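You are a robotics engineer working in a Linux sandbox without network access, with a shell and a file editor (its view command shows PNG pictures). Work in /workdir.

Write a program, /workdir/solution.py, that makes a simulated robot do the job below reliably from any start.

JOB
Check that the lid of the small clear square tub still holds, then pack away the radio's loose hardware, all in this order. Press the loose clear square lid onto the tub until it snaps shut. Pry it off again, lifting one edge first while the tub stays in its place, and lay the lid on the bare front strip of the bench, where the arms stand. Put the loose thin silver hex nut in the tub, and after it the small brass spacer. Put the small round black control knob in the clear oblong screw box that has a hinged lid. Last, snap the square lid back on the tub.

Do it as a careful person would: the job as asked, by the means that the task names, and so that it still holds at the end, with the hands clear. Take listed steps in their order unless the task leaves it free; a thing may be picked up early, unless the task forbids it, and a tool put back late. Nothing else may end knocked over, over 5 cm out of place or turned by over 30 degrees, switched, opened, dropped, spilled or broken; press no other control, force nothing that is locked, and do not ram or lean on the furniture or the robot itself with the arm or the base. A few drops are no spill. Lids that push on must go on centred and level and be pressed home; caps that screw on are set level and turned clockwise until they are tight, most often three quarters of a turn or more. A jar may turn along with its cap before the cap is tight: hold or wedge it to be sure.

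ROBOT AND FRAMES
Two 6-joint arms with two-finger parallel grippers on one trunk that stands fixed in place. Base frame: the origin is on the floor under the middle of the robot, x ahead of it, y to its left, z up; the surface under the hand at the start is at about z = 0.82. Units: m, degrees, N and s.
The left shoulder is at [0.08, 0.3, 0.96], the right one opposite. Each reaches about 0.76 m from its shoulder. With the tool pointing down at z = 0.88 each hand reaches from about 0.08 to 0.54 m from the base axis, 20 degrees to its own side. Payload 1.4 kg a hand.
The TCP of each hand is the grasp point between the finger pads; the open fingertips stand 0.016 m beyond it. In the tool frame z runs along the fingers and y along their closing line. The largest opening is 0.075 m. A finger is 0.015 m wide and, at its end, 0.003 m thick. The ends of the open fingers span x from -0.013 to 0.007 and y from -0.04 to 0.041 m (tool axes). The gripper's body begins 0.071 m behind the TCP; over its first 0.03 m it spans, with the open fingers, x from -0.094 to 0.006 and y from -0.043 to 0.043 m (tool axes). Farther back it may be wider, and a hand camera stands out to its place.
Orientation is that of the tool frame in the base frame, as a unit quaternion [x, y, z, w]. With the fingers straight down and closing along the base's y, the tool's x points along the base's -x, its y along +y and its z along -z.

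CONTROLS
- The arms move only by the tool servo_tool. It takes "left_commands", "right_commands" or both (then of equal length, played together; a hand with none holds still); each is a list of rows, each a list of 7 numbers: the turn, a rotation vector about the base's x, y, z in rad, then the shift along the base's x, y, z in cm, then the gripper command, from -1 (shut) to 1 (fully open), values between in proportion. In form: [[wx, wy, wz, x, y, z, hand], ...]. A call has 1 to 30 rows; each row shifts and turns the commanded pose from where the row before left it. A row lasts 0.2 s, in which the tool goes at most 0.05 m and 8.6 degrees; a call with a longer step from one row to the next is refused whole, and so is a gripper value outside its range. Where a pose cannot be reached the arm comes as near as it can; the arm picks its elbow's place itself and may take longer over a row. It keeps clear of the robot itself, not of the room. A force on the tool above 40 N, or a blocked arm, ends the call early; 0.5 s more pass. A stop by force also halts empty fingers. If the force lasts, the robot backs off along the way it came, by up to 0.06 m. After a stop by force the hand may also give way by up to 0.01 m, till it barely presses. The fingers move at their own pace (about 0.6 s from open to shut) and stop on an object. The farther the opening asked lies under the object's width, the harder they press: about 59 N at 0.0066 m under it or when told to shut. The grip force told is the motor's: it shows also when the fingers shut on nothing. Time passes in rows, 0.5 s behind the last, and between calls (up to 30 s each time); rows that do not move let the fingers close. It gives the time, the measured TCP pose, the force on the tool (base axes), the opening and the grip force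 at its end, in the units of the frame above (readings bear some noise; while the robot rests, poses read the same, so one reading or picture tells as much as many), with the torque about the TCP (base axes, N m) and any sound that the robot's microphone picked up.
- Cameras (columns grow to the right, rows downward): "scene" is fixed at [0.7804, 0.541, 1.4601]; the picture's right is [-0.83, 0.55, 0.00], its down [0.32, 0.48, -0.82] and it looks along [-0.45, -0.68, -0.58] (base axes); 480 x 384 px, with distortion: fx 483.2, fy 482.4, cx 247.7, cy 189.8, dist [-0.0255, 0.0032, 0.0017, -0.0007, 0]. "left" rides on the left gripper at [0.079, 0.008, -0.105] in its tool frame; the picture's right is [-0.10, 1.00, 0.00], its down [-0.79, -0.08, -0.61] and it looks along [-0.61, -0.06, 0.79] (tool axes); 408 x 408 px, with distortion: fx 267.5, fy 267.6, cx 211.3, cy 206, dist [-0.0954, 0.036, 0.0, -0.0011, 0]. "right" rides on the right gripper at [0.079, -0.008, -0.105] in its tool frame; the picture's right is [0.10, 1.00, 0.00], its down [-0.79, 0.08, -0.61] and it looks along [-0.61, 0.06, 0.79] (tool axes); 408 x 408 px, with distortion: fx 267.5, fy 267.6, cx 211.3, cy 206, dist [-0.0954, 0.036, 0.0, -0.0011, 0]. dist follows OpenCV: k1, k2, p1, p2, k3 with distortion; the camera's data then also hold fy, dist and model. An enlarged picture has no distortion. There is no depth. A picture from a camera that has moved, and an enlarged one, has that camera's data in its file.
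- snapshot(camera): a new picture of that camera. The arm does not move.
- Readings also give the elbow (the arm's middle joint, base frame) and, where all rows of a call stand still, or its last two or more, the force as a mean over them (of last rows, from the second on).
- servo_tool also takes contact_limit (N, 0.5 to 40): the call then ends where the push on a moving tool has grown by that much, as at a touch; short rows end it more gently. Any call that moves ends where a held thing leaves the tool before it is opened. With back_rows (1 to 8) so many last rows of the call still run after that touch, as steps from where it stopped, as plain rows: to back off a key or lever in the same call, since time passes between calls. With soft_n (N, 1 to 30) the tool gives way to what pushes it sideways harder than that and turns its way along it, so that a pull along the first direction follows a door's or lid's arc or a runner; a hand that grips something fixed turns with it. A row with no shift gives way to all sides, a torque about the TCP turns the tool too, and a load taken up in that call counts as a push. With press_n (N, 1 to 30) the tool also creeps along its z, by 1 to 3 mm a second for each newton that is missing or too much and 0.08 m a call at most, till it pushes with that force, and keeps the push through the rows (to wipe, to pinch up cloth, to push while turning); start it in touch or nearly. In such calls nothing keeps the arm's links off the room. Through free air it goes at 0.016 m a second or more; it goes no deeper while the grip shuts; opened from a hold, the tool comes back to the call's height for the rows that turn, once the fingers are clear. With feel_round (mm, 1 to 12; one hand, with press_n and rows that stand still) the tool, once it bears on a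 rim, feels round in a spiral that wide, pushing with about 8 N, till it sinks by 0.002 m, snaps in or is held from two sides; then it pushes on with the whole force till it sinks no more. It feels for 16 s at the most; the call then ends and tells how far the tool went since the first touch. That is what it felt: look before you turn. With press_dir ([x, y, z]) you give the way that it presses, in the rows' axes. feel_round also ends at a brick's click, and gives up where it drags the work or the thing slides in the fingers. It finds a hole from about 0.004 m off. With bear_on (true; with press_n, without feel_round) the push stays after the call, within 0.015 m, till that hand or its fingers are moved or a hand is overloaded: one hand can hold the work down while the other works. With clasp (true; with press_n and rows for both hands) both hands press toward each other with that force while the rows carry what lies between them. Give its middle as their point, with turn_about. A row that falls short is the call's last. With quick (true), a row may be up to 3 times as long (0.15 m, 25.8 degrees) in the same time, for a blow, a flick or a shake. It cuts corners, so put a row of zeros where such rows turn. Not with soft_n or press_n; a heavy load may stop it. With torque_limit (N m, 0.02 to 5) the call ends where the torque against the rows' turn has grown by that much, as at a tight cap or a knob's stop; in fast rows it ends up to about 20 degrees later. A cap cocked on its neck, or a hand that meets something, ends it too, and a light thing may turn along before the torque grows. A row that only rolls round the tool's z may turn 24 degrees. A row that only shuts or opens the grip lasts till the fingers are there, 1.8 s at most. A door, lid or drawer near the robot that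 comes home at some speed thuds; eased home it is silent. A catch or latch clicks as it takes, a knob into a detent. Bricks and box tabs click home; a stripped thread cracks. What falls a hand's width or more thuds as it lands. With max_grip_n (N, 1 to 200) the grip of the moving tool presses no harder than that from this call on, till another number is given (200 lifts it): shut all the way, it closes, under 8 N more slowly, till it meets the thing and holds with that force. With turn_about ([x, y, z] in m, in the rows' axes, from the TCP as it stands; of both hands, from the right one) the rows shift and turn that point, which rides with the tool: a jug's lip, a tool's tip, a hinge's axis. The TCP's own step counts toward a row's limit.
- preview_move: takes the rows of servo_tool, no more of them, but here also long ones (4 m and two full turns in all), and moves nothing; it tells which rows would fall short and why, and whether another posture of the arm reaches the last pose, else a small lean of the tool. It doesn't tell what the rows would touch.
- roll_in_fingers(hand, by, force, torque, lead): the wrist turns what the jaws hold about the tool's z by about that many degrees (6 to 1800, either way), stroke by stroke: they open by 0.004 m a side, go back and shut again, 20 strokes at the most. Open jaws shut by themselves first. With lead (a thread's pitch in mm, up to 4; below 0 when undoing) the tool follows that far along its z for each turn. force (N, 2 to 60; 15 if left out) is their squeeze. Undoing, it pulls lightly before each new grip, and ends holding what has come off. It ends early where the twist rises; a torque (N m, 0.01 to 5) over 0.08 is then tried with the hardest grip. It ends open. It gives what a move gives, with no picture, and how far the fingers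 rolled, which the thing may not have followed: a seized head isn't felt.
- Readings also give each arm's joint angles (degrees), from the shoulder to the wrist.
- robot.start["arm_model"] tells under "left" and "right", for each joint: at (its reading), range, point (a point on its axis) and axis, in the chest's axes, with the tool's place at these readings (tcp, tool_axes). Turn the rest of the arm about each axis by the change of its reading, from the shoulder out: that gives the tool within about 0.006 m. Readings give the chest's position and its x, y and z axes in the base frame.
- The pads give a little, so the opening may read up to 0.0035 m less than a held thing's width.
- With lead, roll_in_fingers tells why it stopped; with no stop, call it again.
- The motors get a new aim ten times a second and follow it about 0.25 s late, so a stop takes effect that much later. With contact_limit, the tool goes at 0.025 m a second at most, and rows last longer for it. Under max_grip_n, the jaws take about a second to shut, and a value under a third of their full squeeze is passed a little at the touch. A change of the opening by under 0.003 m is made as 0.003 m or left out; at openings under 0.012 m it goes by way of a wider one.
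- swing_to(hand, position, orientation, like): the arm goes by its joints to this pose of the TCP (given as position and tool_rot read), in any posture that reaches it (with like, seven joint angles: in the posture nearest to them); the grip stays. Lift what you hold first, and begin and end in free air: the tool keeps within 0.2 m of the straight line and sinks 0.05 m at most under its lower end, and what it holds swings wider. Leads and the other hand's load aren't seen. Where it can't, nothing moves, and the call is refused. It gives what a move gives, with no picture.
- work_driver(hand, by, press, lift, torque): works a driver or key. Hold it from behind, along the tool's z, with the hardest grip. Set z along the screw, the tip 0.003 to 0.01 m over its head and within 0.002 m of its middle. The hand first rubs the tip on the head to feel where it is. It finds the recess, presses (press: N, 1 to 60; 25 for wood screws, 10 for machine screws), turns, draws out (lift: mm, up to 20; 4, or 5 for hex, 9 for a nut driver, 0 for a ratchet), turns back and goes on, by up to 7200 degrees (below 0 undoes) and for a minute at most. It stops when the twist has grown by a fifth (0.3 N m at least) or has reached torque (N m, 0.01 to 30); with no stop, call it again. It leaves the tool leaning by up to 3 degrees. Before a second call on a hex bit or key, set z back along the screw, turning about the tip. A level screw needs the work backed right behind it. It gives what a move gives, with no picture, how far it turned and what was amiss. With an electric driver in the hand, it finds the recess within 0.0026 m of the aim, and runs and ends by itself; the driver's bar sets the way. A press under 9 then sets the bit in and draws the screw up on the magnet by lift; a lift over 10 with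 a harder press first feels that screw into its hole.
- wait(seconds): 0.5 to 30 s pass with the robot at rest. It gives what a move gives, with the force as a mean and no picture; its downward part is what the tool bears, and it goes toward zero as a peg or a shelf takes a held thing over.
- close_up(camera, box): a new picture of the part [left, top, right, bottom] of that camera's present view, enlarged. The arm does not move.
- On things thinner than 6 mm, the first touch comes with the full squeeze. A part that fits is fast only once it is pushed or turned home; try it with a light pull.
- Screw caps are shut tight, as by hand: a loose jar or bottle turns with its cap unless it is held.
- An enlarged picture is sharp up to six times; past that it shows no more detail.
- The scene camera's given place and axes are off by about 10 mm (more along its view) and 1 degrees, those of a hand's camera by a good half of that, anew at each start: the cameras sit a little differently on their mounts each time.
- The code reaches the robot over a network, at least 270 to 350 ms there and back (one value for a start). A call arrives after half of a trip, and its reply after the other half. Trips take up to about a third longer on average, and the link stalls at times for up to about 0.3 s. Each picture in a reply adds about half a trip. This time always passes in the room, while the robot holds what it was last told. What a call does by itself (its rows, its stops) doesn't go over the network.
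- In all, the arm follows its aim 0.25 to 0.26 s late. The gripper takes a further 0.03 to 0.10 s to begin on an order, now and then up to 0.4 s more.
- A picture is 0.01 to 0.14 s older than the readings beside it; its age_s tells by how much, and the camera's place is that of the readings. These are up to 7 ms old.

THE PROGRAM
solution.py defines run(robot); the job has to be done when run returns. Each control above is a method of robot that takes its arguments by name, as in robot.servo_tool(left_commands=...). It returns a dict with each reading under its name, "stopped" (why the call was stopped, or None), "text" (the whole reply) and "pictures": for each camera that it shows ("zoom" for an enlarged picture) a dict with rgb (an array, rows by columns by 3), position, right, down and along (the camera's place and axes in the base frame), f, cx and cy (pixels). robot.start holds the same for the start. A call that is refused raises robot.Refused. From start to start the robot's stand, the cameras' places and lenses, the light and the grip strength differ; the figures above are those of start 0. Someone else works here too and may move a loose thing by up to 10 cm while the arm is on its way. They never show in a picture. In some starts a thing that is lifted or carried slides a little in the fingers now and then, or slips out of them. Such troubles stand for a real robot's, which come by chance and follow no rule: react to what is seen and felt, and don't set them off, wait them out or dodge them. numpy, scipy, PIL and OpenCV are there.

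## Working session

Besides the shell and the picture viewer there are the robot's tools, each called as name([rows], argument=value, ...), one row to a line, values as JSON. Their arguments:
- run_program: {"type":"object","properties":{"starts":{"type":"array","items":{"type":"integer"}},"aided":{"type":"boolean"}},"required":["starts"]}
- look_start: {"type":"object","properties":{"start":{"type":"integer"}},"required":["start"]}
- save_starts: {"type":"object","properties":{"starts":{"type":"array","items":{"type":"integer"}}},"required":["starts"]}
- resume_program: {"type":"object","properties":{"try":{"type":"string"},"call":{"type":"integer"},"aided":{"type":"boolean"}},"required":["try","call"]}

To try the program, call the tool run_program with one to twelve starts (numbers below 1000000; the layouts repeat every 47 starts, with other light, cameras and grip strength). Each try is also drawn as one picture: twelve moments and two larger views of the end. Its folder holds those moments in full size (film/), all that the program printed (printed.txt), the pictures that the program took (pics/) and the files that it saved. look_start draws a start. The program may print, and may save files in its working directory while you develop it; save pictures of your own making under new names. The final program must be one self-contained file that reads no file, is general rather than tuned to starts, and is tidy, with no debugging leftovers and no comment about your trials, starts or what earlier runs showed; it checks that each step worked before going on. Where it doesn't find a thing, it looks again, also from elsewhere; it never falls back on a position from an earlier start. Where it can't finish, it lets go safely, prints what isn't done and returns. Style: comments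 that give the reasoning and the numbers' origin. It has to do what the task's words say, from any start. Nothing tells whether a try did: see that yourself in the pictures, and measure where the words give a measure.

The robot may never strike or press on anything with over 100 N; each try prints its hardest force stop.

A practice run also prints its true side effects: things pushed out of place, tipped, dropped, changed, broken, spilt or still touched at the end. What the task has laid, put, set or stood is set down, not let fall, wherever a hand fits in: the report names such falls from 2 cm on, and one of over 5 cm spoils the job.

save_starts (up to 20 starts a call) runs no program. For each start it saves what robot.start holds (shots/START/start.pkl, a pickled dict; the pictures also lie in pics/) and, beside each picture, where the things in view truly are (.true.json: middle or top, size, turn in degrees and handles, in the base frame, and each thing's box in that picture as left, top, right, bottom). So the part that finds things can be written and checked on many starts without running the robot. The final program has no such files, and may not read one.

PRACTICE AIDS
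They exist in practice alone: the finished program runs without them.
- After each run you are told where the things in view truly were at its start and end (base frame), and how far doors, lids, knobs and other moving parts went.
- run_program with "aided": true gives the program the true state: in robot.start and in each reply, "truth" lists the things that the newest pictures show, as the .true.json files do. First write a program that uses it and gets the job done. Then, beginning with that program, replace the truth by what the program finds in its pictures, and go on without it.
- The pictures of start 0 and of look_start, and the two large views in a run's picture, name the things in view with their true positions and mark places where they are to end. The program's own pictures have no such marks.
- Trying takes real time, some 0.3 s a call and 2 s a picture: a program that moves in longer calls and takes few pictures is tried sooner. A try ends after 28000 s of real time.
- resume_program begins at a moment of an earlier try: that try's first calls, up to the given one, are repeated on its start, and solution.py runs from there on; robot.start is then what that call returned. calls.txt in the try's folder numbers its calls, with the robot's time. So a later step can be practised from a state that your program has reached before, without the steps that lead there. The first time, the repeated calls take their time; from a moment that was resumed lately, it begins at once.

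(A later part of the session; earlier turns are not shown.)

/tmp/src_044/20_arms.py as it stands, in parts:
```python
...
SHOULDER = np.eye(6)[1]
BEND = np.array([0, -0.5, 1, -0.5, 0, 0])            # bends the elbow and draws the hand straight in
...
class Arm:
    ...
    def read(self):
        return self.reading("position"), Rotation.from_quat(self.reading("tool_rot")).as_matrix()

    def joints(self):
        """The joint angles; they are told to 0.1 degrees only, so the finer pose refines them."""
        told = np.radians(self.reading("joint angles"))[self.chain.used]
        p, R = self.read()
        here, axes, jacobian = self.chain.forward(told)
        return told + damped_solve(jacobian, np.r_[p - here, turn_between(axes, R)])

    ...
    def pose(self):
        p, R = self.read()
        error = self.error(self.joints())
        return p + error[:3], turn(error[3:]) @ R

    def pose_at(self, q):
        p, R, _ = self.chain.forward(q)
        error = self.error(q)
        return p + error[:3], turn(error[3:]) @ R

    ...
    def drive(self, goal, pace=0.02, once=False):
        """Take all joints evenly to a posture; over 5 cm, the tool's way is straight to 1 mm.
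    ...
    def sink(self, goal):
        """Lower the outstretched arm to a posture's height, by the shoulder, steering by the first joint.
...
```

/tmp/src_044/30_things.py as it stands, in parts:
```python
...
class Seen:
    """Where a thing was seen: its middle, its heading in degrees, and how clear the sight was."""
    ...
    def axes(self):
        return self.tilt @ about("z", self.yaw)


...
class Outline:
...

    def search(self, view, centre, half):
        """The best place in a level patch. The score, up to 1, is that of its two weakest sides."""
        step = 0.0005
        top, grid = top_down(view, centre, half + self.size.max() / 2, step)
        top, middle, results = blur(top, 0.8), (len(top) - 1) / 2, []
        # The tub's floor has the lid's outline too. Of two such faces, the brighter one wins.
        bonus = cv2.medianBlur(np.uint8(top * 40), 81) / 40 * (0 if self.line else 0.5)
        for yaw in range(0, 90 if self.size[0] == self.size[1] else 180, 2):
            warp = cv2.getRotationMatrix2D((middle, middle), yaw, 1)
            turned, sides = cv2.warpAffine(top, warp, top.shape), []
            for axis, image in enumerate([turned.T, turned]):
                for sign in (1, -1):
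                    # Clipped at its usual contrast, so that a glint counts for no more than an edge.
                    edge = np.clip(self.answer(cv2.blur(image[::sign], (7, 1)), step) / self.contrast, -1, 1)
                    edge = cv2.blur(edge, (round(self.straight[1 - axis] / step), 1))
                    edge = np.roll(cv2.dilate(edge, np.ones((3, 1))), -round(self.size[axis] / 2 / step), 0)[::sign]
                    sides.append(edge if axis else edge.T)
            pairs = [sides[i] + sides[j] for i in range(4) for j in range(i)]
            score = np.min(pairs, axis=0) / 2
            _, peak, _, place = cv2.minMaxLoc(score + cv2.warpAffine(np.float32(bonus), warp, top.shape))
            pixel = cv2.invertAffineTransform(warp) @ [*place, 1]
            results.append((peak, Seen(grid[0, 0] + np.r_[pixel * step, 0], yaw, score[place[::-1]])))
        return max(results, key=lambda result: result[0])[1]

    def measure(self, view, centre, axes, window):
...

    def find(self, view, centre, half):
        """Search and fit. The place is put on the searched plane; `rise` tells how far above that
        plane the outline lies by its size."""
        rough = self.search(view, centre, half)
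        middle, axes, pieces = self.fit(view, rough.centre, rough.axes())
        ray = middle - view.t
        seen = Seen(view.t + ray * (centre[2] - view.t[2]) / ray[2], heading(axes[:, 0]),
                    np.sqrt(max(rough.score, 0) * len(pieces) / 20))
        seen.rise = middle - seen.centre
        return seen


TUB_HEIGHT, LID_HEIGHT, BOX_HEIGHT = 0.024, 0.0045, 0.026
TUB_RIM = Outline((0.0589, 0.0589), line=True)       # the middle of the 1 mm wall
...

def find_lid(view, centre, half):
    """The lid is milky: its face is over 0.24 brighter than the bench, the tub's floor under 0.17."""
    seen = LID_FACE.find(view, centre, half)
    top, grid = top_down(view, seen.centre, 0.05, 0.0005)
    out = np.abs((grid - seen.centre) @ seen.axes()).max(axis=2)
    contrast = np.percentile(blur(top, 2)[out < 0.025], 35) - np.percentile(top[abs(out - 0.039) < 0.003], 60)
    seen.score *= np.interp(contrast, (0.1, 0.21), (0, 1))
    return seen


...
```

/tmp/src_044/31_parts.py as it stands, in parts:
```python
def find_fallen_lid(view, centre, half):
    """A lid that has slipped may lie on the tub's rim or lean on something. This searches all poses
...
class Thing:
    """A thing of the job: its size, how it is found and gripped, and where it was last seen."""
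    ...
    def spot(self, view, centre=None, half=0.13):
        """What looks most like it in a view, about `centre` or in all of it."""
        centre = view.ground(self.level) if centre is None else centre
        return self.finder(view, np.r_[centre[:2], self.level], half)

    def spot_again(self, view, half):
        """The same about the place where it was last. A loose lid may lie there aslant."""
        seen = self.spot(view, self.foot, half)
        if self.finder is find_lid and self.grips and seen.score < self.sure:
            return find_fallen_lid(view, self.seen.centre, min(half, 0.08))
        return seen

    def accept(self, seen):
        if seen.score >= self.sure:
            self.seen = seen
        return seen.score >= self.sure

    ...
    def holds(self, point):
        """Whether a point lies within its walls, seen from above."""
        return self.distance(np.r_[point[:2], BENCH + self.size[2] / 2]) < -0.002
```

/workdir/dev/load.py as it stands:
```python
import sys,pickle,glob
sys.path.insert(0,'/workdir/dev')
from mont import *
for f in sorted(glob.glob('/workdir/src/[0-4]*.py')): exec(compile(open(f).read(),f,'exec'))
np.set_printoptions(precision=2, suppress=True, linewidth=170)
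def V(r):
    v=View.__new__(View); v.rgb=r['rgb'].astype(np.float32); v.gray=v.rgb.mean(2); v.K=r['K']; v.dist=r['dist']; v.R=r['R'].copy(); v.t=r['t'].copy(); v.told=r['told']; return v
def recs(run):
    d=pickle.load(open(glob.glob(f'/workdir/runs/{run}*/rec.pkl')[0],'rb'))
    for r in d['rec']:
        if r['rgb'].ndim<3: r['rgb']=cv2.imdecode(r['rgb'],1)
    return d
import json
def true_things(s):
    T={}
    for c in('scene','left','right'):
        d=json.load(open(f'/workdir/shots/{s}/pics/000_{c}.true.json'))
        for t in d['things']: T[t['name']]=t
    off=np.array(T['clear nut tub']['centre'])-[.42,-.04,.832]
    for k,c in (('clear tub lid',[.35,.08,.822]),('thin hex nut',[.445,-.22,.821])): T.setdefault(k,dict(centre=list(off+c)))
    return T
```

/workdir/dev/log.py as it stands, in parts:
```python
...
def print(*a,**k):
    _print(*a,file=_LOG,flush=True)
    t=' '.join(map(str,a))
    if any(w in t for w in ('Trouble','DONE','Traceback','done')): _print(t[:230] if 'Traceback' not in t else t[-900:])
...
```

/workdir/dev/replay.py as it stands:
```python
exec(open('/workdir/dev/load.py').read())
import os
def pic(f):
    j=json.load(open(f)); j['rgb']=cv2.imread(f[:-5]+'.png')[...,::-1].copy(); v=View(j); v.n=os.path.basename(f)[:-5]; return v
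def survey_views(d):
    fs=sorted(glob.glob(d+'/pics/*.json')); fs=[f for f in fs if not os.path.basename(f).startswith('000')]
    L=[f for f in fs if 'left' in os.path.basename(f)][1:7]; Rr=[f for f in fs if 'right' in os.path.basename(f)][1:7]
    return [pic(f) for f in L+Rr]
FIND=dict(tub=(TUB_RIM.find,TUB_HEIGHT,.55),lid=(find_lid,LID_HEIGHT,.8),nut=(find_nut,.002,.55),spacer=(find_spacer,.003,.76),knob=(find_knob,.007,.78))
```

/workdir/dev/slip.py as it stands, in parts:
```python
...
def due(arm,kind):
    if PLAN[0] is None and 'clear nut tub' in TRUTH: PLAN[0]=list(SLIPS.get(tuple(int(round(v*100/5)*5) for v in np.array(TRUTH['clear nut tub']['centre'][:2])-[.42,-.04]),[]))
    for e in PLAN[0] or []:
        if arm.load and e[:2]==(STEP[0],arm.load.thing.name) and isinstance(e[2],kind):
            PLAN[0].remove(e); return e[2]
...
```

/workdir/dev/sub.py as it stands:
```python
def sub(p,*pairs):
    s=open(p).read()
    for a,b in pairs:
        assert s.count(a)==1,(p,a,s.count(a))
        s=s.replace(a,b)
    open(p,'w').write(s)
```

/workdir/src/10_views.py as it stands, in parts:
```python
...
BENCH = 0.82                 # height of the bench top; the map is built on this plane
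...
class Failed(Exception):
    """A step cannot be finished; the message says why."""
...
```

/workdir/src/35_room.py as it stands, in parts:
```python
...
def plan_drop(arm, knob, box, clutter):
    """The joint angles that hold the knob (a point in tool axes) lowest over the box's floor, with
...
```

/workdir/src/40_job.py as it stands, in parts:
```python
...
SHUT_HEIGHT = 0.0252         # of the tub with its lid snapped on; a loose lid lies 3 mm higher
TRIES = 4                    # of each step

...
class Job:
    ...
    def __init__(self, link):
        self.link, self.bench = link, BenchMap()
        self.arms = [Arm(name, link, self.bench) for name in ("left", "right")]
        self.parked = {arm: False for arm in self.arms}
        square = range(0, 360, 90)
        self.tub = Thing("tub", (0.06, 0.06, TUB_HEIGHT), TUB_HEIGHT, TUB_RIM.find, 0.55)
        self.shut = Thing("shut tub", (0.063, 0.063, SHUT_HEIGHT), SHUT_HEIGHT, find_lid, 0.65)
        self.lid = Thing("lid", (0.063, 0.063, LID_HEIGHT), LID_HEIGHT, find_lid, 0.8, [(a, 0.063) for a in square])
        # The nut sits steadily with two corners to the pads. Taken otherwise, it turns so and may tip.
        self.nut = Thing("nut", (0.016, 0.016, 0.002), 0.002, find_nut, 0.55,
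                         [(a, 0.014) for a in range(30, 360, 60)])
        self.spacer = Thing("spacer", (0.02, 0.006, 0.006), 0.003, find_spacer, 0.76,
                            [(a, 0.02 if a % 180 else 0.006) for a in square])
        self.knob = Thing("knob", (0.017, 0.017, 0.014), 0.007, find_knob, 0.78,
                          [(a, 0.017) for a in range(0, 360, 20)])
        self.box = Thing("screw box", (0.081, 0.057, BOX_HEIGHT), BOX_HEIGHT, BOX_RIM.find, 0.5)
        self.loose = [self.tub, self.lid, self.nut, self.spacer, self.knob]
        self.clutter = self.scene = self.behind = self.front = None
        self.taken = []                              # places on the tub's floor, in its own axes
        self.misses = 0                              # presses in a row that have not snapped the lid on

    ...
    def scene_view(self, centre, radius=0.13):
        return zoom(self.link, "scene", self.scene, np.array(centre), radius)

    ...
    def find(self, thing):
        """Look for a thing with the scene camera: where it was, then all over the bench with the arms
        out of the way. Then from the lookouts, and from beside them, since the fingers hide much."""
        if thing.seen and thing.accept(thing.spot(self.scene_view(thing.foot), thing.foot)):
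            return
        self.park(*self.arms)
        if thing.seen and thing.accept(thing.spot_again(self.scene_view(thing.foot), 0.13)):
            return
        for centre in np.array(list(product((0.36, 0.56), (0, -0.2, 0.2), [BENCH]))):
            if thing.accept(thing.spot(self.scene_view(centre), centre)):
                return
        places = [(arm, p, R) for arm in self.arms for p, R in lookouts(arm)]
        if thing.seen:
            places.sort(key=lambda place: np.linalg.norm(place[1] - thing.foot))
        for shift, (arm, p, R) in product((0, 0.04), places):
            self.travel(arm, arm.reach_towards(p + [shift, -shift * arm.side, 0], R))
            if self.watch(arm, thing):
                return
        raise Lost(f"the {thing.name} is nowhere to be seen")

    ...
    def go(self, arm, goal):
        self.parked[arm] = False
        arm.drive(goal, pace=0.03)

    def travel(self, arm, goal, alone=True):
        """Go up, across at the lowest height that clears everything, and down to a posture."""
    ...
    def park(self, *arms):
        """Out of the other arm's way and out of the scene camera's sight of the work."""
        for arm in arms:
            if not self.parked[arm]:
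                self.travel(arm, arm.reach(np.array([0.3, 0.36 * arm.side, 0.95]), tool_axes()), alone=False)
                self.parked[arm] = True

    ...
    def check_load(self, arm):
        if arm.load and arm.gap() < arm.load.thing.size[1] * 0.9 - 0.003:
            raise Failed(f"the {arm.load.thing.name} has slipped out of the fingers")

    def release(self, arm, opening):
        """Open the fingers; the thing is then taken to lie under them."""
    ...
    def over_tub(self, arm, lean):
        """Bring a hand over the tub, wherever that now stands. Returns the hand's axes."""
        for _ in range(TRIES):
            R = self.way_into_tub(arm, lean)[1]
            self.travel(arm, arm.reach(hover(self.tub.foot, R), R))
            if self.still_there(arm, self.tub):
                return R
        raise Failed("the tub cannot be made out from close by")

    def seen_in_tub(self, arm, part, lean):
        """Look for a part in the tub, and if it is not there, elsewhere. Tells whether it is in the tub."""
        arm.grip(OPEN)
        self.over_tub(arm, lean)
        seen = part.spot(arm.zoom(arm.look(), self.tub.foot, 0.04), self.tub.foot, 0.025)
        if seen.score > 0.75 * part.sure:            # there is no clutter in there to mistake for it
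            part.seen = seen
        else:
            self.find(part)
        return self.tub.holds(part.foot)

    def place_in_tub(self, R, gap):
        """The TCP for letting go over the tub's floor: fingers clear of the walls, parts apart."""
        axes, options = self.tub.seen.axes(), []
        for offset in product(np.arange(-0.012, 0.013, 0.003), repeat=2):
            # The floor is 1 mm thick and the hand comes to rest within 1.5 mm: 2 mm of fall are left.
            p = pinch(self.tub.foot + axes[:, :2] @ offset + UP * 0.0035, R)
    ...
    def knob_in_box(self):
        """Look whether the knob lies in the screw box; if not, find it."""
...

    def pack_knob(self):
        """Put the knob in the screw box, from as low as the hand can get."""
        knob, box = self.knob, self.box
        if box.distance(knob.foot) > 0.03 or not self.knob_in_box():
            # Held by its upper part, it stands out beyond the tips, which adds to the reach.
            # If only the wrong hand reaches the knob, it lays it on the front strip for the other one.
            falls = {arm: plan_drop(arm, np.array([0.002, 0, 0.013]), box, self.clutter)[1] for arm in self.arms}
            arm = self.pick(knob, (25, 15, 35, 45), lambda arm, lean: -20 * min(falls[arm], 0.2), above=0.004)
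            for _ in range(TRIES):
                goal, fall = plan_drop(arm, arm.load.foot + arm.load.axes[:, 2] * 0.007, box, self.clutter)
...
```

View /workdir/m0.png

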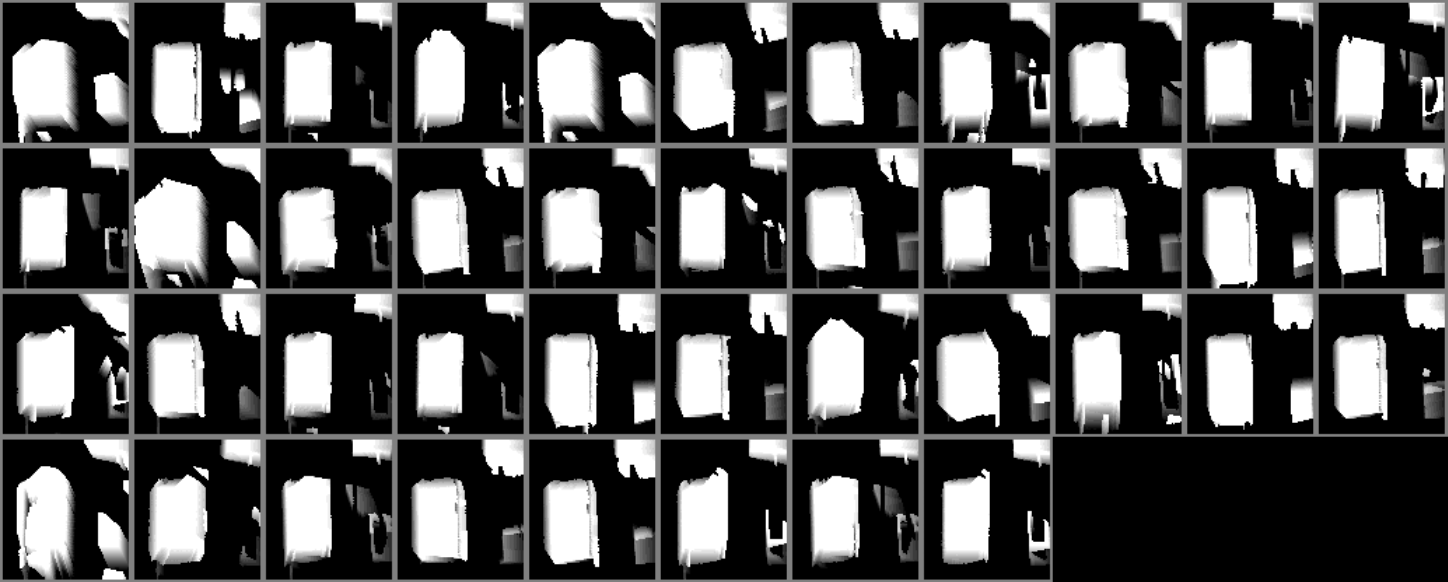

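```bash
cd /workdir && python3 - <<'E'
exec(open('/workdir/dev/sub.py').read())
sub('src/30_things.py',
('''    def search(self, view, centre, half):
        """The best place in a level patch. The score, up to 1, is that of its two weakest sides."""
''','''    def search(self, view, centre, half, avoid):
        """The best place in a level patch, 45 mm or more from the places to avoid.
        The score, up to 1, is that of its two weakest sides."""
'''),
('''        # The tub's floor has the lid's outline too. Of two such faces, the brighter one wins.
        bonus = cv2.medianBlur(np.uint8(top * 40), 81) / 40 * (0 if self.line else 0.5)
''','''        barred = sum((np.linalg.norm(grid - place, axis=2) < 0.045 for place in avoid), np.zeros_like(top))
'''),
('''            score = np.min(pairs, axis=0) / 2
            _, peak, _, place = cv2.minMaxLoc(score + cv2.warpAffine(np.float32(bonus), warp, top.shape))
            pixel = cv2.invertAffineTransform(warp) @ [*place, 1]
            results.append((peak, Seen(grid[0, 0] + np.r_[pixel * step, 0], yaw, score[place[::-1]])))
        return max(results, key=lambda result: result[0])[1]
''','''            _, score, _, place = cv2.minMaxLoc(np.min(pairs, axis=0) / 2 - cv2.warpAffine(barred, warp, top.shape))
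            pixel = cv2.invertAffineTransform(warp) @ [*place, 1]
            results.append(Seen(grid[0, 0] + np.r_[pixel * step, 0], yaw, score))
        return max(results, key=lambda seen: seen.score)
'''),
('''    def find(self, view, centre, half):''','''    def find(self, view, centre, half, avoid=()):'''),
('''self.search(view, centre, half)''','''self.search(view, centre, half, avoid)'''))
sub('src/31_parts.py',
('''def find_lid(view, centre, half):''','''def find_lid(view, centre, half, avoid=()):'''),
('''LID_FACE.find(view, centre, half)''','''LID_FACE.find(view, centre, half, avoid)'''),
('''        """The same about the place where it was last. A loose lid may lie there aslant."""
        seen = self.spot(view, self.foot, half)
        if self.finder is find_lid and self.grips and seen.score < self.sure:
            return find_fallen_lid(view, self.seen.centre, min(half, 0.08))
        return seen
''','''        """The same about the place where it was last."""
        return self.spot(view, self.foot, half)
'''),
('''BENCH + self.size[2] / 2]) < -0.002
''','''BENCH + self.size[2] / 2]) < -0.002


class LooseLid(Thing):
    """The lid off its tub. It may lie aslant; and the tub's floor has its outline, and may glare as brightly."""

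    def __init__(self, tub):
        super().__init__("lid", (0.063, 0.063, LID_HEIGHT), LID_HEIGHT, self.find_flat, 0.8,
                         [(angle, 0.063) for angle in range(0, 360, 90)])
        self.tub = tub

    def find_flat(self, view, centre, half):
        return find_lid(view, centre, half, avoid=[self.tub.foot] if self.tub.seen else [])

    def spot_again(self, view, half):
        seen = super().spot_again(view, half)
        if seen.score < self.sure:
            seen = find_fallen_lid(view, self.seen.centre, min(half, 0.08))
            if self.tub.holds(seen.centre) and seen.centre[2] < BENCH + 0.015:   # it is too wide to get in there
                seen.score = 0.0
        return seen
'''))
sub('src/40_job.py',
('''        square = range(0, 360, 90)
''',''),
('''        self.lid = Thing("lid", (0.063, 0.063, LID_HEIGHT), LID_HEIGHT, find_lid, 0.8, [(a, 0.063) for a in square])
''','''        self.lid = LooseLid(self.tub)
'''),
('''for a in square])''','''for a in range(0, 360, 90)])'''),
('''TRIES = 4  ''','''LONGEST_FALL = 0.05          # that the task allows
TRIES = 4  '''),
('''            for _ in range(TRIES):
                goal, fall = plan_drop(arm, arm.load.foot + arm.load.axes[:, 2] * 0.007, box, self.clutter)
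                if fall > 0.048:
                    raise Failed("the screw box is out of reach")
                # A long move may end 3 mm too far out, where the robot's own solver goes astray. So the
                # elbow stays bent till the hand is 0.11 m over its goal.
                self.travel(arm, goal - SHOULDER * np.radians(9) + BEND * np.radians(16))
                before = box.foot
                self.find(box)
                if np.linalg.norm(box.foot - before) < 0.005:
                    break
            else:
                raise Failed("the screw box does not stay in its place")
            arm.drive(goal - SHOULDER * np.radians(7) + BEND * np.radians(5), pace=0.008, once=True)
            arm.drive(goal - SHOULDER * np.radians(2), pace=0.008, once=True)
            arm.sink(goal)
            self.check_load(arm)
            if arm.pose()[0][2] - arm.pose_at(goal)[0][2] + fall > 0.05:
                raise Failed("the hand does not get low enough over the screw box")
            self.release(arm, 0.027)
            arm.drive(arm.joints() - SHOULDER * np.radians(9) + BEND * np.radians(6), pace=0.01, once=True)
            if not self.knob_in_box():
''','''            self.lower_knob(arm, *self.over_box(arm))
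            if not self.knob_in_box():
'''),
('''    def pack_knob(self):
''','''    def over_box(self, arm):
        """Bring the knob over the screw box. Returns the posture for letting it go, and its fall from there."""
        for _ in range(TRIES):
            goal, fall = plan_drop(arm, arm.load.foot + arm.load.axes[:, 2] * 0.007, self.box, self.clutter)
            if fall > LONGEST_FALL:
                raise Failed("the screw box is out of reach")
            # A long move may end 3 mm too far out, where the robot's own solver goes astray. So the
            # elbow stays bent till the hand is 0.11 m over its goal.
            above, before = goal - SHOULDER * np.radians(9) + BEND * np.radians(16), self.box.foot
            self.travel(arm, above)
            self.find(self.box)
            if np.linalg.norm(self.box.foot - before) < 0.005:
                if self.parked[arm]:                 # it had hidden the box from the scene camera
                    self.travel(arm, above)
                return goal, fall
        raise Failed("the screw box does not stay in its place")

    def lower_knob(self, arm, goal, fall):
        """Reach down past the radio and let go. Whatever happens, leave by the same arc: it alone is clear."""
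        try:
            arm.drive(goal - SHOULDER * np.radians(7) + BEND * np.radians(5), pace=0.008, once=True)
            arm.drive(goal - SHOULDER * np.radians(2), pace=0.008, once=True)
            arm.sink(goal)
            self.check_load(arm)
            if arm.pose()[0][2] - arm.pose_at(goal)[0][2] + fall > LONGEST_FALL:
                raise Failed("the hand does not get low enough over the screw box")
            self.release(arm, 0.027)
        finally:
            arm.drive(arm.joints() - SHOULDER * np.radians(9) + BEND * np.radians(6), pace=0.01, once=True)

    def pack_knob(self):
'''))
E
grep -n "FIND\|see lid" runs/045*/log.txt | head -20; ls runs/045*/pics/*.json | xargs -n1 basename | tr '\n' ' '
```

```text
5:   #38 60s see lid ok 0.97 [401.6  77.6 824.5] y1.3 rise-0.9 [true [400.  80. 822.] y-90.0 t0 z[0.82, 0.824]]
14:   #45 95s see lid ok 1.00 [402.   77.3 824.5] y1.0 rise-0.7 [true [400.  80. 822.] y-90.0 t0 z[0.82, 0.824]]
52:   #121 221s FIND lid
53:   #122 221s see lid NO 0.38 [479.  -52.4 824.5] y2.5 rise-2.3 [true [379.  42. 822.] y-175.0 t0 z[0.82, 0.824]]
54:   #124 226s see lid ok 0.94 [479.  -52.3 824.5] y2.5 rise-1.0 [true [379.  42. 822.] y-175.0 t0 z[0.82, 0.824]]
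58:   #130 236s see lid NO 0.00 [477.3 -61.5 871.7] y-40.6 rise0.0 [true [379.  42. 822.] y-175.0 t0 z[0.82, 0.824]]
59:   #130 236s see lid NO 0.53 [383.5  37.6 824.5] y5.9 rise1.1 [true [379.  42. 822.] y-175.0 t0 z[0.82, 0.824]]
60:   #130 236s FIND lid
61:   #131 236s see lid NO 0.75 [478.9 -52.2 824.5] y2.3 rise0.5 [true [379.  42. 822.] y-175.0 t0 z[0.82, 0.824]]
62:   #133 244s see lid ok 1.00 [479.  -52.3 824.5] y2.4 rise-1.8 [true [379.  42. 822.] y-175.0 t0 z[0.82, 0.824]]
65:   #137 251s see lid NO 0.27 [473.5 -65.1 880.9] y13.4 rise0.0 [true [379.  42. 822.] y-175.0 t0 z[0.82, 0.824]]
66:   #137 251s see lid NO 0.63 [383.   36.8 824.5] y5.5 rise-1.3 [true [379.  42. 822.] y-175.0 t0 z[0.82, 0.824]]
67:   #137 251s FIND lid
68:   #138 251s see lid ok 0.80 [478.8 -52.1 824.5] y2.2 rise1.9 [true [379.  42. 822.] y-175.0 t0 z[0.82, 0.824]]
71:   #142 258s see lid NO 0.45 [478.2 -54.9 867. ] y-14.7 rise0.0 [true [379.  42. 822.] y-175.0 t0 z[0.82, 0.824]]
72:   #142 258s see lid NO 0.58 [383.8  37.3 824.5] y6.1 rise1.1 [true [379.  42. 822.] y-175.0 t0 z[0.82, 0.824]]
73:   #142 258s FIND lid
74:   #143 258s see lid ok 0.89 [478.9 -52.1 824.5] y2.2 rise0.1 [true [379.  42. 822.] y-175.0 t0 z[0.82, 0.824]]
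84:   #163 294s see lid NO 0.36 [483.  -50.3 867.5] y-1.2 rise0.0 [true [379.  42. 822.] y-175.0 t0 z[0.82, 0.824]]
85:   #163 294s see lid NO 0.63 [384.3  37.9 824.5] y5.9 rise2.6 [true [379.  42. 822.] y-175.0 t0 z[0.82, 0.824]]
000_left.json 000_right.json 000_scene.json 003_left.json 004_zoom.json 005_left.json 008_left.json 010_left.json 013_left.json 015_left.json 018_left.json 023_right.json 024_zoom.json 025_right.json 027_right.json 030_right.json 032_right.json 034_right.json 037_right.json 042_right.json 043_zoom.json 045_scene.json 046_zoom.json 047_zoom.json 049_zoom.json 050_zoom.json 055_right.json 056_zoom.json 068_right.json 070_zoom.json 072_right.json 073_zoom.json 091_zoom.json 092_zoom.json 095_right.json 096_zoom.json 101_left.json 102_zoom.json 104_left.json 107_right.json 108_zoom.json 110_right.json 132_zoom.json 141_left.json 144_zoom.json 147_zoom.json 149_zoom.json 155_right.json 156_zoom.json 157_zoom.json 160_zoom.json 163_right.json 164_zoom.json 165_zoom.json 169_right.json 170_zoom.json 171_zoom.json 192_right.json 193_zoom.json 194_zoom.json 198_right.json 199_zoom.json 200_zoom.json 202_zoom.json 205_right.json 207_zoom.json 208_zoom.json 210_zoom.json 228_right.json 229_zoom.json 230_zoom.json 233_right.json 234_zoom.json 235_zoom.json 238_zoom.json 241_right.json 242_zoom.json 243_zoom.json 246_zoom.json Traceback (most recent call last):
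  File "<stdin>", line 25, in <module>
  File "<string>", line 4, in sub
AssertionError: ('src/31_parts.py', 'def find_lid(view, centre, half):', 0)
```

```bash
cd /workdir && grep -n "^def \|^class " src/30_things.py src/31_parts.py | head -30; grep -n "avoid" src/30_things.py
```

```text
src/30_things.py:5:class Seen:
src/30_things.py:16:def top_down(view, centre, half, step):
src/30_things.py:22:class Outline:
src/30_things.py:119:def find_lid(view, centre, half):
src/30_things.py:129:def fit_tilted_lid(view, centre, axes, pivot):
src/31_parts.py:3:def find_fallen_lid(view, centre, half):
src/31_parts.py:36:def find_nut(view, centre, half):
src/31_parts.py:57:def blobs(mask, grid, areas):
src/31_parts.py:65:def overlap(a, b):
src/31_parts.py:71:def cylinder_outline(view, centre, axis, length, radius):
src/31_parts.py:80:def best_cylinder(view, outlines, height, length, radius, upright):
src/31_parts.py:94:def find_spacer(view, centre, half):
src/31_parts.py:103:def find_knob(view, centre, half):
src/31_parts.py:112:def find_newcomer(before, after, centre, half):
src/31_parts.py:126:def box_distance(points, centre, half, axes):
src/31_parts.py:132:class Thing:
36:    def search(self, view, centre, half, avoid):
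37:        """The best place in a level patch, 45 mm or more from the places to avoid.
42:        barred = sum((np.linalg.norm(grid - place, axis=2) < 0.045 for place in avoid), np.zeros_like(top))
100:    def find(self, view, centre, half, avoid=()):
103:        rough = self.search(view, centre, half, avoid)
```

```bash
cd /workdir && python3 - <<'E'
exec(open('/workdir/dev/sub.py').read())
sub('src/30_things.py',
('''def find_lid(view, centre, half):''','''def find_lid(view, centre, half, avoid=()):'''),
('''LID_FACE.find(view, centre, half)''','''LID_FACE.find(view, centre, half, avoid)'''))
sub('src/31_parts.py',
('''        """The same about the place where it was last. A loose lid may lie there aslant."""
        seen = self.spot(view, self.foot, half)
        if self.finder is find_lid and self.grips and seen.score < self.sure:
            return find_fallen_lid(view, self.seen.centre, min(half, 0.08))
        return seen
''','''        """The same about the place where it was last."""
        return self.spot(view, self.foot, half)
'''),
('''BENCH + self.size[2] / 2]) < -0.002
''','''BENCH + self.size[2] / 2]) < -0.002


class LooseLid(Thing):
    """The lid off its tub. It may lie aslant; and the tub's floor has its outline, and may glare as brightly."""

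    def __init__(self, tub):
        super().__init__("lid", (0.063, 0.063, LID_HEIGHT), LID_HEIGHT, self.find_flat, 0.8,
                         [(angle, 0.063) for angle in range(0, 360, 90)])
        self.tub = tub

    def find_flat(self, view, centre, half):
        return find_lid(view, centre, half, avoid=[self.tub.foot] if self.tub.seen else [])

    def spot_again(self, view, half):
        seen = super().spot_again(view, half)
        if seen.score < self.sure:
            seen = find_fallen_lid(view, self.seen.centre, min(half, 0.08))
            if self.tub.holds(seen.centre) and seen.centre[2] < BENCH + 0.015:   # it is too wide to get in there
                seen.score = 0.0
        return seen
'''))
sub('src/40_job.py',
('''        square = range(0, 360, 90)
''',''),
('''        self.lid = Thing("lid", (0.063, 0.063, LID_HEIGHT), LID_HEIGHT, find_lid, 0.8, [(a, 0.063) for a in square])
''','''        self.lid = LooseLid(self.tub)
'''),
('''for a in square])''','''for a in range(0, 360, 90)])'''),
('''TRIES = 4  ''','''LONGEST_FALL = 0.05          # that the task allows
TRIES = 4  '''),
('''            for _ in range(TRIES):
                goal, fall = plan_drop(arm, arm.load.foot + arm.load.axes[:, 2] * 0.007, box, self.clutter)
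                if fall > 0.048:
                    raise Failed("the screw box is out of reach")
                # A long move may end 3 mm too far out, where the robot's own solver goes astray. So the
                # elbow stays bent till the hand is 0.11 m over its goal.
                self.travel(arm, goal - SHOULDER * np.radians(9) + BEND * np.radians(16))
                before = box.foot
                self.find(box)
                if np.linalg.norm(box.foot - before) < 0.005:
                    break
            else:
                raise Failed("the screw box does not stay in its place")
            arm.drive(goal - SHOULDER * np.radians(7) + BEND * np.radians(5), pace=0.008, once=True)
            arm.drive(goal - SHOULDER * np.radians(2), pace=0.008, once=True)
            arm.sink(goal)
            self.check_load(arm)
            if arm.pose()[0][2] - arm.pose_at(goal)[0][2] + fall > 0.05:
                raise Failed("the hand does not get low enough over the screw box")
            self.release(arm, 0.027)
            arm.drive(arm.joints() - SHOULDER * np.radians(9) + BEND * np.radians(6), pace=0.01, once=True)
            if not self.knob_in_box():
''','''            self.lower_knob(arm, *self.over_box(arm))
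            if not self.knob_in_box():
'''),
('''    def pack_knob(self):
''','''    def over_box(self, arm):
        """Bring the knob over the screw box. Returns the posture for letting it go, and its fall from there."""
        for _ in range(TRIES):
            goal, fall = plan_drop(arm, arm.load.foot + arm.load.axes[:, 2] * 0.007, self.box, self.clutter)
            if fall > LONGEST_FALL:
                raise Failed("the screw box is out of reach")
            # A long move may end 3 mm too far out, where the robot's own solver goes astray. So the
            # elbow stays bent till the hand is 0.11 m over its goal.
            above, before = goal - SHOULDER * np.radians(9) + BEND * np.radians(16), self.box.foot
            self.travel(arm, above)
            self.find(self.box)
            if np.linalg.norm(self.box.foot - before) < 0.005:
                if self.parked[arm]:                 # it had hidden the box from the scene camera
                    self.travel(arm, above)
                return goal, fall
        raise Failed("the screw box does not stay in its place")

    def lower_knob(self, arm, goal, fall):
        """Reach down past the radio and let go. Whatever happens, leave by the same arc: it alone is clear."""
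        try:
            arm.drive(goal - SHOULDER * np.radians(7) + BEND * np.radians(5), pace=0.008, once=True)
            arm.drive(goal - SHOULDER * np.radians(2), pace=0.008, once=True)
            arm.sink(goal)
            self.check_load(arm)
            if arm.pose()[0][2] - arm.pose_at(goal)[0][2] + fall > LONGEST_FALL:
                raise Failed("the hand does not get low enough over the screw box")
            self.release(arm, 0.027)
        finally:
            arm.drive(arm.joints() - SHOULDER * np.radians(9) + BEND * np.radians(6), pace=0.01, once=True)

    def pack_knob(self):
'''))
E
cat > /tmp/t.py <<'E'
exec(open('/workdir/dev/replay.py').read())
d=recs('045')['rec']
tub=Thing("tub",(0.06,0.06,TUB_HEIGHT),TUB_HEIGHT,TUB_RIM.find,.55); tub.seen=Seen([.475,-.0403,.844],0)
lid=LooseLid(tub); T=[]
for r in d:
    if r['tag'] in ('122zooms','124zooms','131zooms','133zooms','138zooms','143zooms'):
        v=V(r); lid.seen=Seen([.383,.038,.8245],5)
        s=lid.spot(v,lid.foot); print(r['tag'],round(s.score,2),s.centre*1e3,s.yaw)
        s=find_fallen_lid(v,lid.seen.centre,.08); print('    fallen',round(s.score,2),s.centre*1e3)
        T.append(cv2.resize(r['rgb'][...,::-1],(450,360)))
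cv2.imwrite('m0.png',np.vstack([np.hstack(T[:3]),np.hstack(T[3:])]))
E
python3 /tmp/t.py
```

```text
122zooms 0.36 [350.68 138.45 824.5 ] 11.86883431896101
    fallen 0.0 [458.02 -28.3  859.71]
124zooms 0.95 [381.88  39.04 824.5 ] 5.863901316525606
    fallen 1.0 [381.94  41.26 826.63]
131zooms 0.51 [382.48  39.01 824.5 ] 5.622444625431845
    fallen 0.74 [381.01  36.91 841.74]
133zooms 0.52 [381.9   38.51 824.5 ] 5.679531188277005
    fallen 0.79 [380.8   37.87 841.37]
138zooms 0.53 [382.47  38.99 824.5 ] 5.695756717493348
    fallen 0.74 [379.85  40.28 845.38]
143zooms 0.51 [382.48  38.99 824.5 ] 5.652735665028374
    fallen 0.85 [462.44 -20.76 875.95]
```

View /workdir/m0.png

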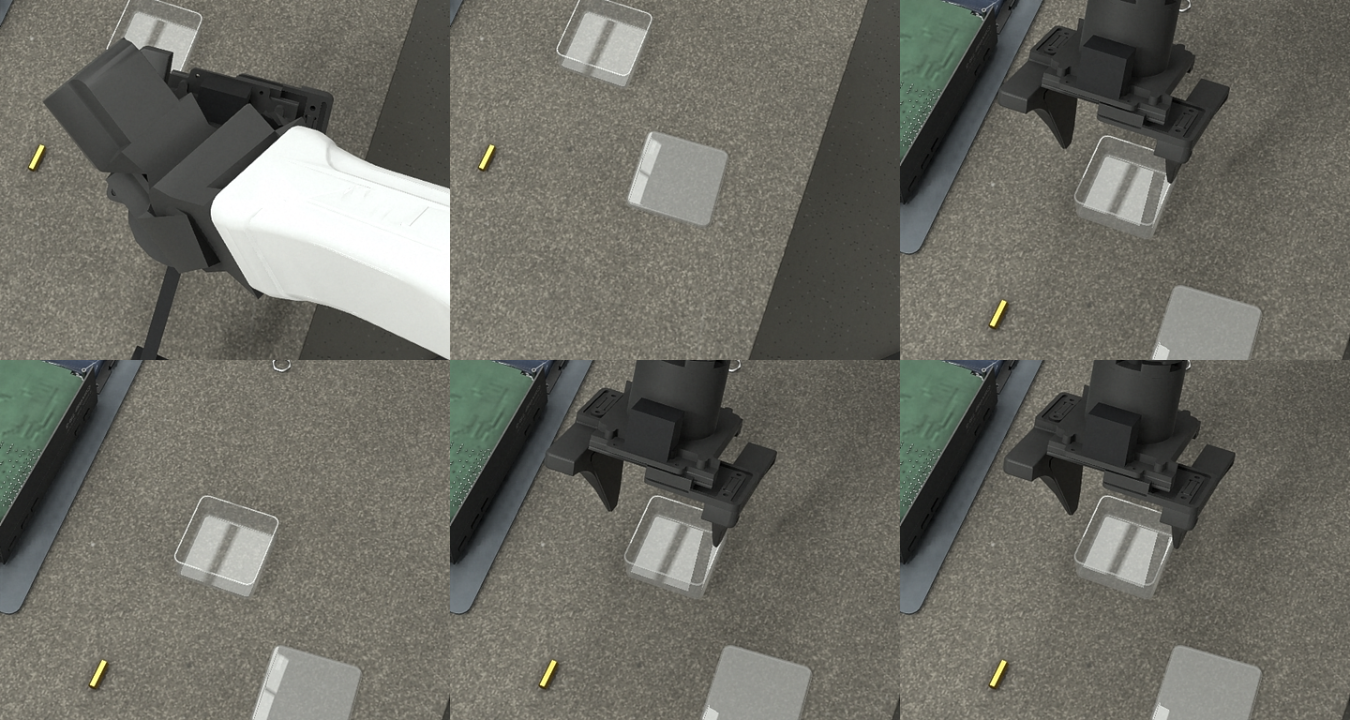

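```bash
cd /workdir && sed -n 15,56p runs/045*/log.txt | cut -c1-250 | grep -n "tub\|HEARD\|release" | head -20
```

```text
6:   #56 112s see tub ok 0.75 [474.5 -40.8 844. ] y1.3 rise-0.1 [true [470. -40. 832.] y-90.0 t0 z[0.82, 0.844]]
11:   #71 134s HEARD snap
15:   #75 137s release lid est [474.  -41.3 843. ] [true [470. -39. 843.] y-178.0 t0 z[0.84, 0.845]]
16:   #79 142s see shut tub ok 0.92 [474.2 -40.5 845.2] y2.7 rise-0.6 [true [470. -39. 843.] y-178.0 t0 z[0.841, 0.845]]
19:   #83 152s see shut tub ok 0.92 [474.7 -39.7 845.2] y2.8 rise-0.2 [true [470. -39. 843.] y-178.0 t0 z[0.841, 0.845]]
20:   #88 161s see shut tub ok 1.00 [474.6 -40.8 845.2] y2.7 rise-0.2 [true [470. -39. 843.] y-178.0 t0 z[0.841, 0.845]]
32:   #107 196s HEARD pop
37:   #119 217s release lid est [382.5  40.3 826.4] [true [379.  42. 825.] y-175.0 t1 z[0.822, 0.828]]
```

```bash
cd /workdir && sed -n 46,54p runs/045*/log.txt | cut -c1-330; cat > /tmp/t.py <<'E'
exec(open('/workdir/dev/replay.py').read())
d=recs('045')['rec']
for r in d:
    if r['tag'] in ('124zooms','133zooms','41zooms'):
        v=V(r); s=TUB_RIM.find(v,np.array([.475,-.04,.844]),.03); print(r['tag'],s.centre*1e3,s.score,r['truth']['clear nut tub']['centre'])
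E
python3 /tmp/t.py
```

```text
   #107 196s HEARD pop
   #107 196s push r [478.6 -62.6 846.6] h96 l47 tip11.7 F[-1.4 -1.5  4.8] T[0.  3.4 0.3] g61.7 | l [470.3 -10.5 858.2] h-84 l46 tip22.9 F[ 0.9  0.9 -1.7] T[ 1.4 -1.8  1.7] g62.1 
   #107 196s swing 18
   #108 198s push r [473.8 -62.3 845. ] h92 l47 tip9.9 F[ 0.8 -0.5  1. ] T[1.5 0.2 0.7] g61.9 | l [477.7 -10.3 862.7] h-86 l46 tip27.7 F[-13.    5.6   0.2] T[-0.6 -1.7  0.4] g62.1 [true [471. -39. 833.] y-88.0 t1 z[0.82, 0.846]] [true [472. -39. 853.] y-179.0 t18 z[0.84, 0.865]]
   #116 214s at l [379.   69.5 851. ] h-84 l45 tip15.5 miss [-1.   1.1 -0.5] [0.2 0.  0.1]
   #119 217s release lid est [382.5  40.3 826.4] [true [379.  42. 825.] y-175.0 t1 z[0.822, 0.828]]
   #121 221s FIND lid
   #122 221s see lid NO 0.38 [479.  -52.4 824.5] y2.5 rise-2.3 [true [379.  42. 822.] y-175.0 t0 z[0.82, 0.824]]
   #124 226s see lid ok 0.94 [479.  -52.3 824.5] y2.5 rise-1.0 [true [379.  42. 822.] y-175.0 t0 z[0.82, 0.824]]
41zooms [488.47 -34.37 844.  ] 0.0 [0.47, -0.04, 0.832]
124zooms [474.33 -41.16 844.  ] 0.7519787553654969 [0.47, -0.04, 0.832]
133zooms [474.32 -41.16 844.  ] 0.9257083654887165 [0.47, -0.04, 0.832]
```

```bash
cd /workdir && python3 - <<'E'
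exec(open('/workdir/dev/sub.py').read())
sub('src/40_job.py',
('''        if thing.seen and thing.accept(thing.spot(self.scene_view(thing.foot), thing.foot)):
            return
        self.park(*self.arms)
        if thing.seen and thing.accept(thing.spot_again(self.scene_view(thing.foot), 0.13)):
            return
        for centre in np.array(list(product((0.36, 0.56), (0, -0.2, 0.2), [BENCH]))):
            if thing.accept(thing.spot(self.scene_view(centre), centre)):
                return
''','''        def shows_at(centre):
            return thing.accept(thing.spot(self.scene_view(centre), centre))

        last = [thing.foot] if thing.seen else []
        if any(map(shows_at, last)):
            return
        self.park(*self.arms)
        if any(map(shows_at, [*last, *product((0.36, 0.56), (0, -0.2, 0.2), [BENCH])])):
            return
        # Only now may the lid be taken to lie aslant: from afar, a glaring tub looks much like that.
        if last and thing.accept(thing.spot_again(self.scene_view(thing.foot), 0.13)):
            return
'''))
E
./mk.sh "PEEK=False"; awk 'length>118' src/*.py
```

```text
(no output)
```

run_program(starts=[577215,13,315,23], aided=true)

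```text
start 577215: the program ran to its end; ended at 474 s after 246 calls; force stops 0; side effects: none; picture: runs/048_start577215/film.png
truly, at the start (base frame, m): clear nut tub middle [0.47, -0.04, 0.832], turned -90.0 degrees; brass spacer middle [0.515, 0.08, 0.823], turned -90.0 degrees; spare control knob middle [0.59, 0.14, 0.827], turned -90.0 degrees; clear screw box middle [0.773, -0.014, 0.834], turned -72.0 degrees; clear tub lid middle [0.4, 0.08, 0.822], turned -90.0 degrees; tester's sliding jaw middle [0.634, 0.286, 0.842], slid to -0.0 (shut 0.0, open 0.006); cell tester middle [0.649, 0.32, 0.833], turned -90.0 degrees; battery pack middle [0.655, -0.207, 0.829], turned -89.0 degrees; back cover middle [0.66, -0.216, 0.824], turned -89.0 degrees; precision screwdriver middle [0.735, -0.316, 0.825], turned -131.0 degrees; small hex driver middle [0.743, -0.372, 0.826], turned -154.0 degrees; green filter board middle [0.65, -0.53, 0.826], turned -82.0 degrees; open radio middle [0.66, -0.044, 0.845], turned -90.0 degrees; silicone work mat middle [0.718, -0.108, 0.822], turned -87.0 degrees; steel dish middle [0.6, -0.635, 0.834], turned -90.0 degrees; bayonet coax adapter middle [0.785, 0.165, 0.828], turned -71.0 degrees
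truly, at the end (base frame, m): clear nut tub middle [0.47, -0.042, 0.832], turned -89.0 degrees; thin hex nut middle [0.457, -0.046, 0.822], turned -119.0 degrees; brass spacer middle [0.487, -0.04, 0.824], turned -87.0 degrees; spare control knob middle [0.794, -0.035, 0.831], turned 75.0 degrees; clear screw box middle [0.773, -0.013, 0.834], turned -72.0 degrees; tester's sliding jaw middle [0.634, 0.286, 0.842], slid to -0.0 (shut 0.0, open 0.006); cell tester middle [0.649, 0.32, 0.833], turned -90.0 degrees; clear tub lid middle [0.47, -0.042, 0.843], turned -178.0 degrees; battery pack middle [0.655, -0.207, 0.829], turned -89.0 degrees; back cover middle [0.66, -0.216, 0.824], turned -89.0 degrees; green filter board middle [0.65, -0.53, 0.826], turned -82.0 degrees; steel dish middle [0.6, -0.635, 0.834], turned -90.0 degrees
truly, parts that move: tester's sliding jaw slides from 0 (shut) to 6 (open) mm: -0 at the start, -0 to -0 on the way, -0 at the end; clear screw box lid turns from 0 (shut) to 175 (open) degrees: 95 at the start, 95 to 95 on the way, 95 at the end
#246 474s ALL DONE real 869

start 13: the program ran to its end; ended at 445 s after 241 calls; force stops 0; side effects: none; picture: runs/048_start13/film.png
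truly, at the start (base frame, m): clear nut tub middle [0.47, -0.04, 0.832], turned -90.0 degrees; brass spacer middle [0.515, 0.08, 0.823], turned -90.0 degrees; spare control knob middle [0.59, 0.14, 0.827], turned -90.0 degrees; clear screw box middle [0.773, -0.014, 0.834], turned -72.0 degrees; clear tub lid middle [0.4, 0.08, 0.822], turned -90.0 degrees; cell tester middle [0.649, 0.32, 0.833], turned -90.0 degrees; blue cell tray middle [0.605, 0.46, 0.827], turned -90.0 degrees; battery pack middle [0.655, -0.207, 0.829], turned -89.0 degrees; back cover middle [0.66, -0.216, 0.824], turned -89.0 degrees; blue AA cell middle [0.605, 0.49, 0.829], turned 0.0 degrees; green AA cell middle [0.605, 0.51, 0.829], turned -2.0 degrees; precision screwdriver middle [0.735, -0.316, 0.825], turned -131.0 degrees; small hex driver middle [0.743, -0.372, 0.826], turned -154.0 degrees; green filter board middle [0.65, -0.53, 0.826], turned -82.0 degrees; open radio middle [0.66, -0.044, 0.845], turned -90.0 degrees; silicone work mat middle [0.718, -0.108, 0.822], turned -87.0 degrees
truly, at the end (base frame, m): clear nut tub middle [0.466, -0.036, 0.832], turned -91.0 degrees; thin hex nut middle [0.458, -0.04, 0.822], turned -121.0 degrees; brass spacer middle [0.478, -0.035, 0.824], turned -91.0 degrees; spare control knob middle [0.75, 0.007, 0.832], turned -162.0 degrees; clear screw box middle [0.773, -0.014, 0.834], turned -72.0 degrees; clear tub lid middle [0.466, -0.036, 0.843], turned -92.0 degrees; battery pack middle [0.655, -0.207, 0.829], turned -89.0 degrees; back cover middle [0.66, -0.216, 0.824], turned -89.0 degrees; green filter board middle [0.65, -0.53, 0.826], turned -82.0 degrees; steel dish middle [0.6, -0.635, 0.834], turned -90.0 degrees
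truly, parts that move: tester's sliding jaw slides from 0 (shut) to 6 (open) mm: -0 at the start, -0 to -0 on the way, -0 at the end; clear screw box lid turns from 0 (shut) to 175 (open) degrees: 95 at the start, 95 to 95 on the way, 95 at the end
#241 444s ALL DONE real 781

start 315: the program ran to its end; ended at 500 s after 273 calls; force stops 0; side effects: none; picture: runs/048_start315/film.png
truly, at the start (base frame, m): clear nut tub middle [0.47, -0.04, 0.832], turned -90.0 degrees; thin hex nut middle [0.495, -0.22, 0.821], turned -90.0 degrees; brass spacer middle [0.515, 0.08, 0.823], turned -90.0 degrees; spare control knob middle [0.59, 0.14, 0.827], turned -90.0 degrees; clear screw box middle [0.773, -0.014, 0.834], turned -72.0 degrees; clear tub lid middle [0.4, 0.08, 0.822], turned -90.0 degrees; tester's sliding jaw middle [0.634, 0.286, 0.842], slid to -0.0 (shut 0.0, open 0.006); cell tester middle [0.649, 0.32, 0.833], turned -90.0 degrees; blue cell tray middle [0.605, 0.46, 0.827], turned -90.0 degrees; battery pack middle [0.655, -0.207, 0.829], turned -89.0 degrees; back cover middle [0.66, -0.216, 0.824], turned -89.0 degrees; green AA cell middle [0.605, 0.51, 0.829], turned -2.0 degrees; precision screwdriver middle [0.735, -0.316, 0.825], turned -131.0 degrees; small hex driver middle [0.743, -0.372, 0.826], turned -154.0 degrees; green filter board middle [0.65, -0.53, 0.826], turned -82.0 degrees; open radio middle [0.66, -0.044, 0.845], turned -90.0 degrees
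truly, at the end (base frame, m): clear nut tub middle [0.469, -0.046, 0.832], turned -89.0 degrees; thin hex nut middle [0.459, -0.042, 0.822], turned -119.0 degrees; brass spacer middle [0.481, -0.042, 0.824], turned -90.0 degrees; spare control knob middle [0.769, 0.011, 0.83], turned -143.0 degrees; clear screw box middle [0.773, -0.014, 0.834], turned -72.0 degrees; tester's sliding jaw middle [0.634, 0.286, 0.842], slid to -0.0 (shut 0.0, open 0.006); clear tub lid middle [0.469, -0.046, 0.843], turned -89.0 degrees; cell tester middle [0.649, 0.32, 0.833], turned -90.0 degrees; battery pack middle [0.655, -0.207, 0.829], turned -89.0 degrees; green filter board middle [0.65, -0.53, 0.826], turned -82.0 degrees; back cover middle [0.66, -0.216, 0.824], turned -89.0 degrees; steel dish middle [0.6, -0.635, 0.834], turned -90.0 degrees; small hex driver middle [0.743, -0.372, 0.826], turned -154.0 degrees; precision screwdriver middle [0.735, -0.316, 0.825], turned -131.0 degrees
truly, parts that move: tester's sliding jaw slides from 0 (shut) to 6 (open) mm: -0 at the start, -0 to -0 on the way, -0 at the end; clear screw box lid turns from 0 (shut) to 175 (open) degrees: 95 at the start, 95 to 95 on the way, 95 at the end
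#273 500s ALL DONE real 903

start 23: the program ran to its end; ended at 450 s after 228 calls; force stops 0; side effects: none; picture: runs/048_start23/film.png
truly, at the start (base frame, m): clear nut tub middle [0.47, -0.04, 0.832], turned -90.0 degrees; thin hex nut middle [0.495, -0.22, 0.821], turned -90.0 degrees; brass spacer middle [0.515, 0.08, 0.823], turned -90.0 degrees; spare control knob middle [0.59, 0.14, 0.827], turned -90.0 degrees; clear screw box middle [0.773, -0.014, 0.834], turned -72.0 degrees; clear tub lid middle [0.4, 0.08, 0.822], turned -90.0 degrees; black AA cell middle [0.605, 0.41, 0.829], turned 2.0 degrees; tester's sliding jaw middle [0.634, 0.286, 0.842], slid to -0.0 (shut 0.0, open 0.006); purple AA cell middle [0.605, 0.43, 0.829], turned 0.0 degrees; cell tester middle [0.649, 0.32, 0.833], turned -90.0 degrees; orange AA cell middle [0.605, 0.45, 0.829], turned -2.0 degrees; blue cell tray middle [0.605, 0.46, 0.827], turned -90.0 degrees; red AA cell middle [0.605, 0.47, 0.829], turned 2.0 degrees; battery pack middle [0.655, -0.207, 0.829], turned -89.0 degrees; back cover middle [0.66, -0.216, 0.824], turned -89.0 degrees; blue AA cell middle [0.605, 0.49, 0.829], turned 0.0 degrees
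truly, at the end (base frame, m): clear nut tub middle [0.472, -0.043, 0.832], turned -91.0 degrees; thin hex nut middle [0.46, -0.047, 0.822], turned -119.0 degrees; brass spacer middle [0.482, -0.042, 0.824], turned -90.0 degrees; spare control knob middle [0.782, 0.01, 0.831], turned 149.0 degrees; clear screw box middle [0.773, -0.013, 0.834], turned -72.0 degrees; black AA cell middle [0.605, 0.41, 0.829], turned 2.0 degrees; purple AA cell middle [0.605, 0.43, 0.829], turned 0.0 degrees; orange AA cell middle [0.605, 0.45, 0.829], turned -2.0 degrees; blue cell tray middle [0.605, 0.46, 0.827], turned -90.0 degrees; red AA cell middle [0.605, 0.47, 0.829], turned 2.0 degrees; blue AA cell middle [0.605, 0.49, 0.829], turned 0.0 degrees; green AA cell middle [0.605, 0.51, 0.829], turned -2.0 degrees; tester's sliding jaw middle [0.634, 0.286, 0.842], slid to -0.0 (shut 0.0, open 0.006); cell tester middle [0.649, 0.32, 0.833], turned -90.0 degrees; clear tub lid middle [0.472, -0.043, 0.843], turned 179.0 degrees; battery pack middle [0.655, -0.207, 0.829], turned -89.0 degrees
truly, parts that move: tester's sliding jaw slides from 0 (shut) to 6 (open) mm: -0 at the start, -0 to -0 on the way, -0 at the end; clear screw box lid turns from 0 (shut) to 175 (open) degrees: 95 at the start, 95 to 95 on the way, 95 at the end
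#228 450s ALL DONE real 820
```

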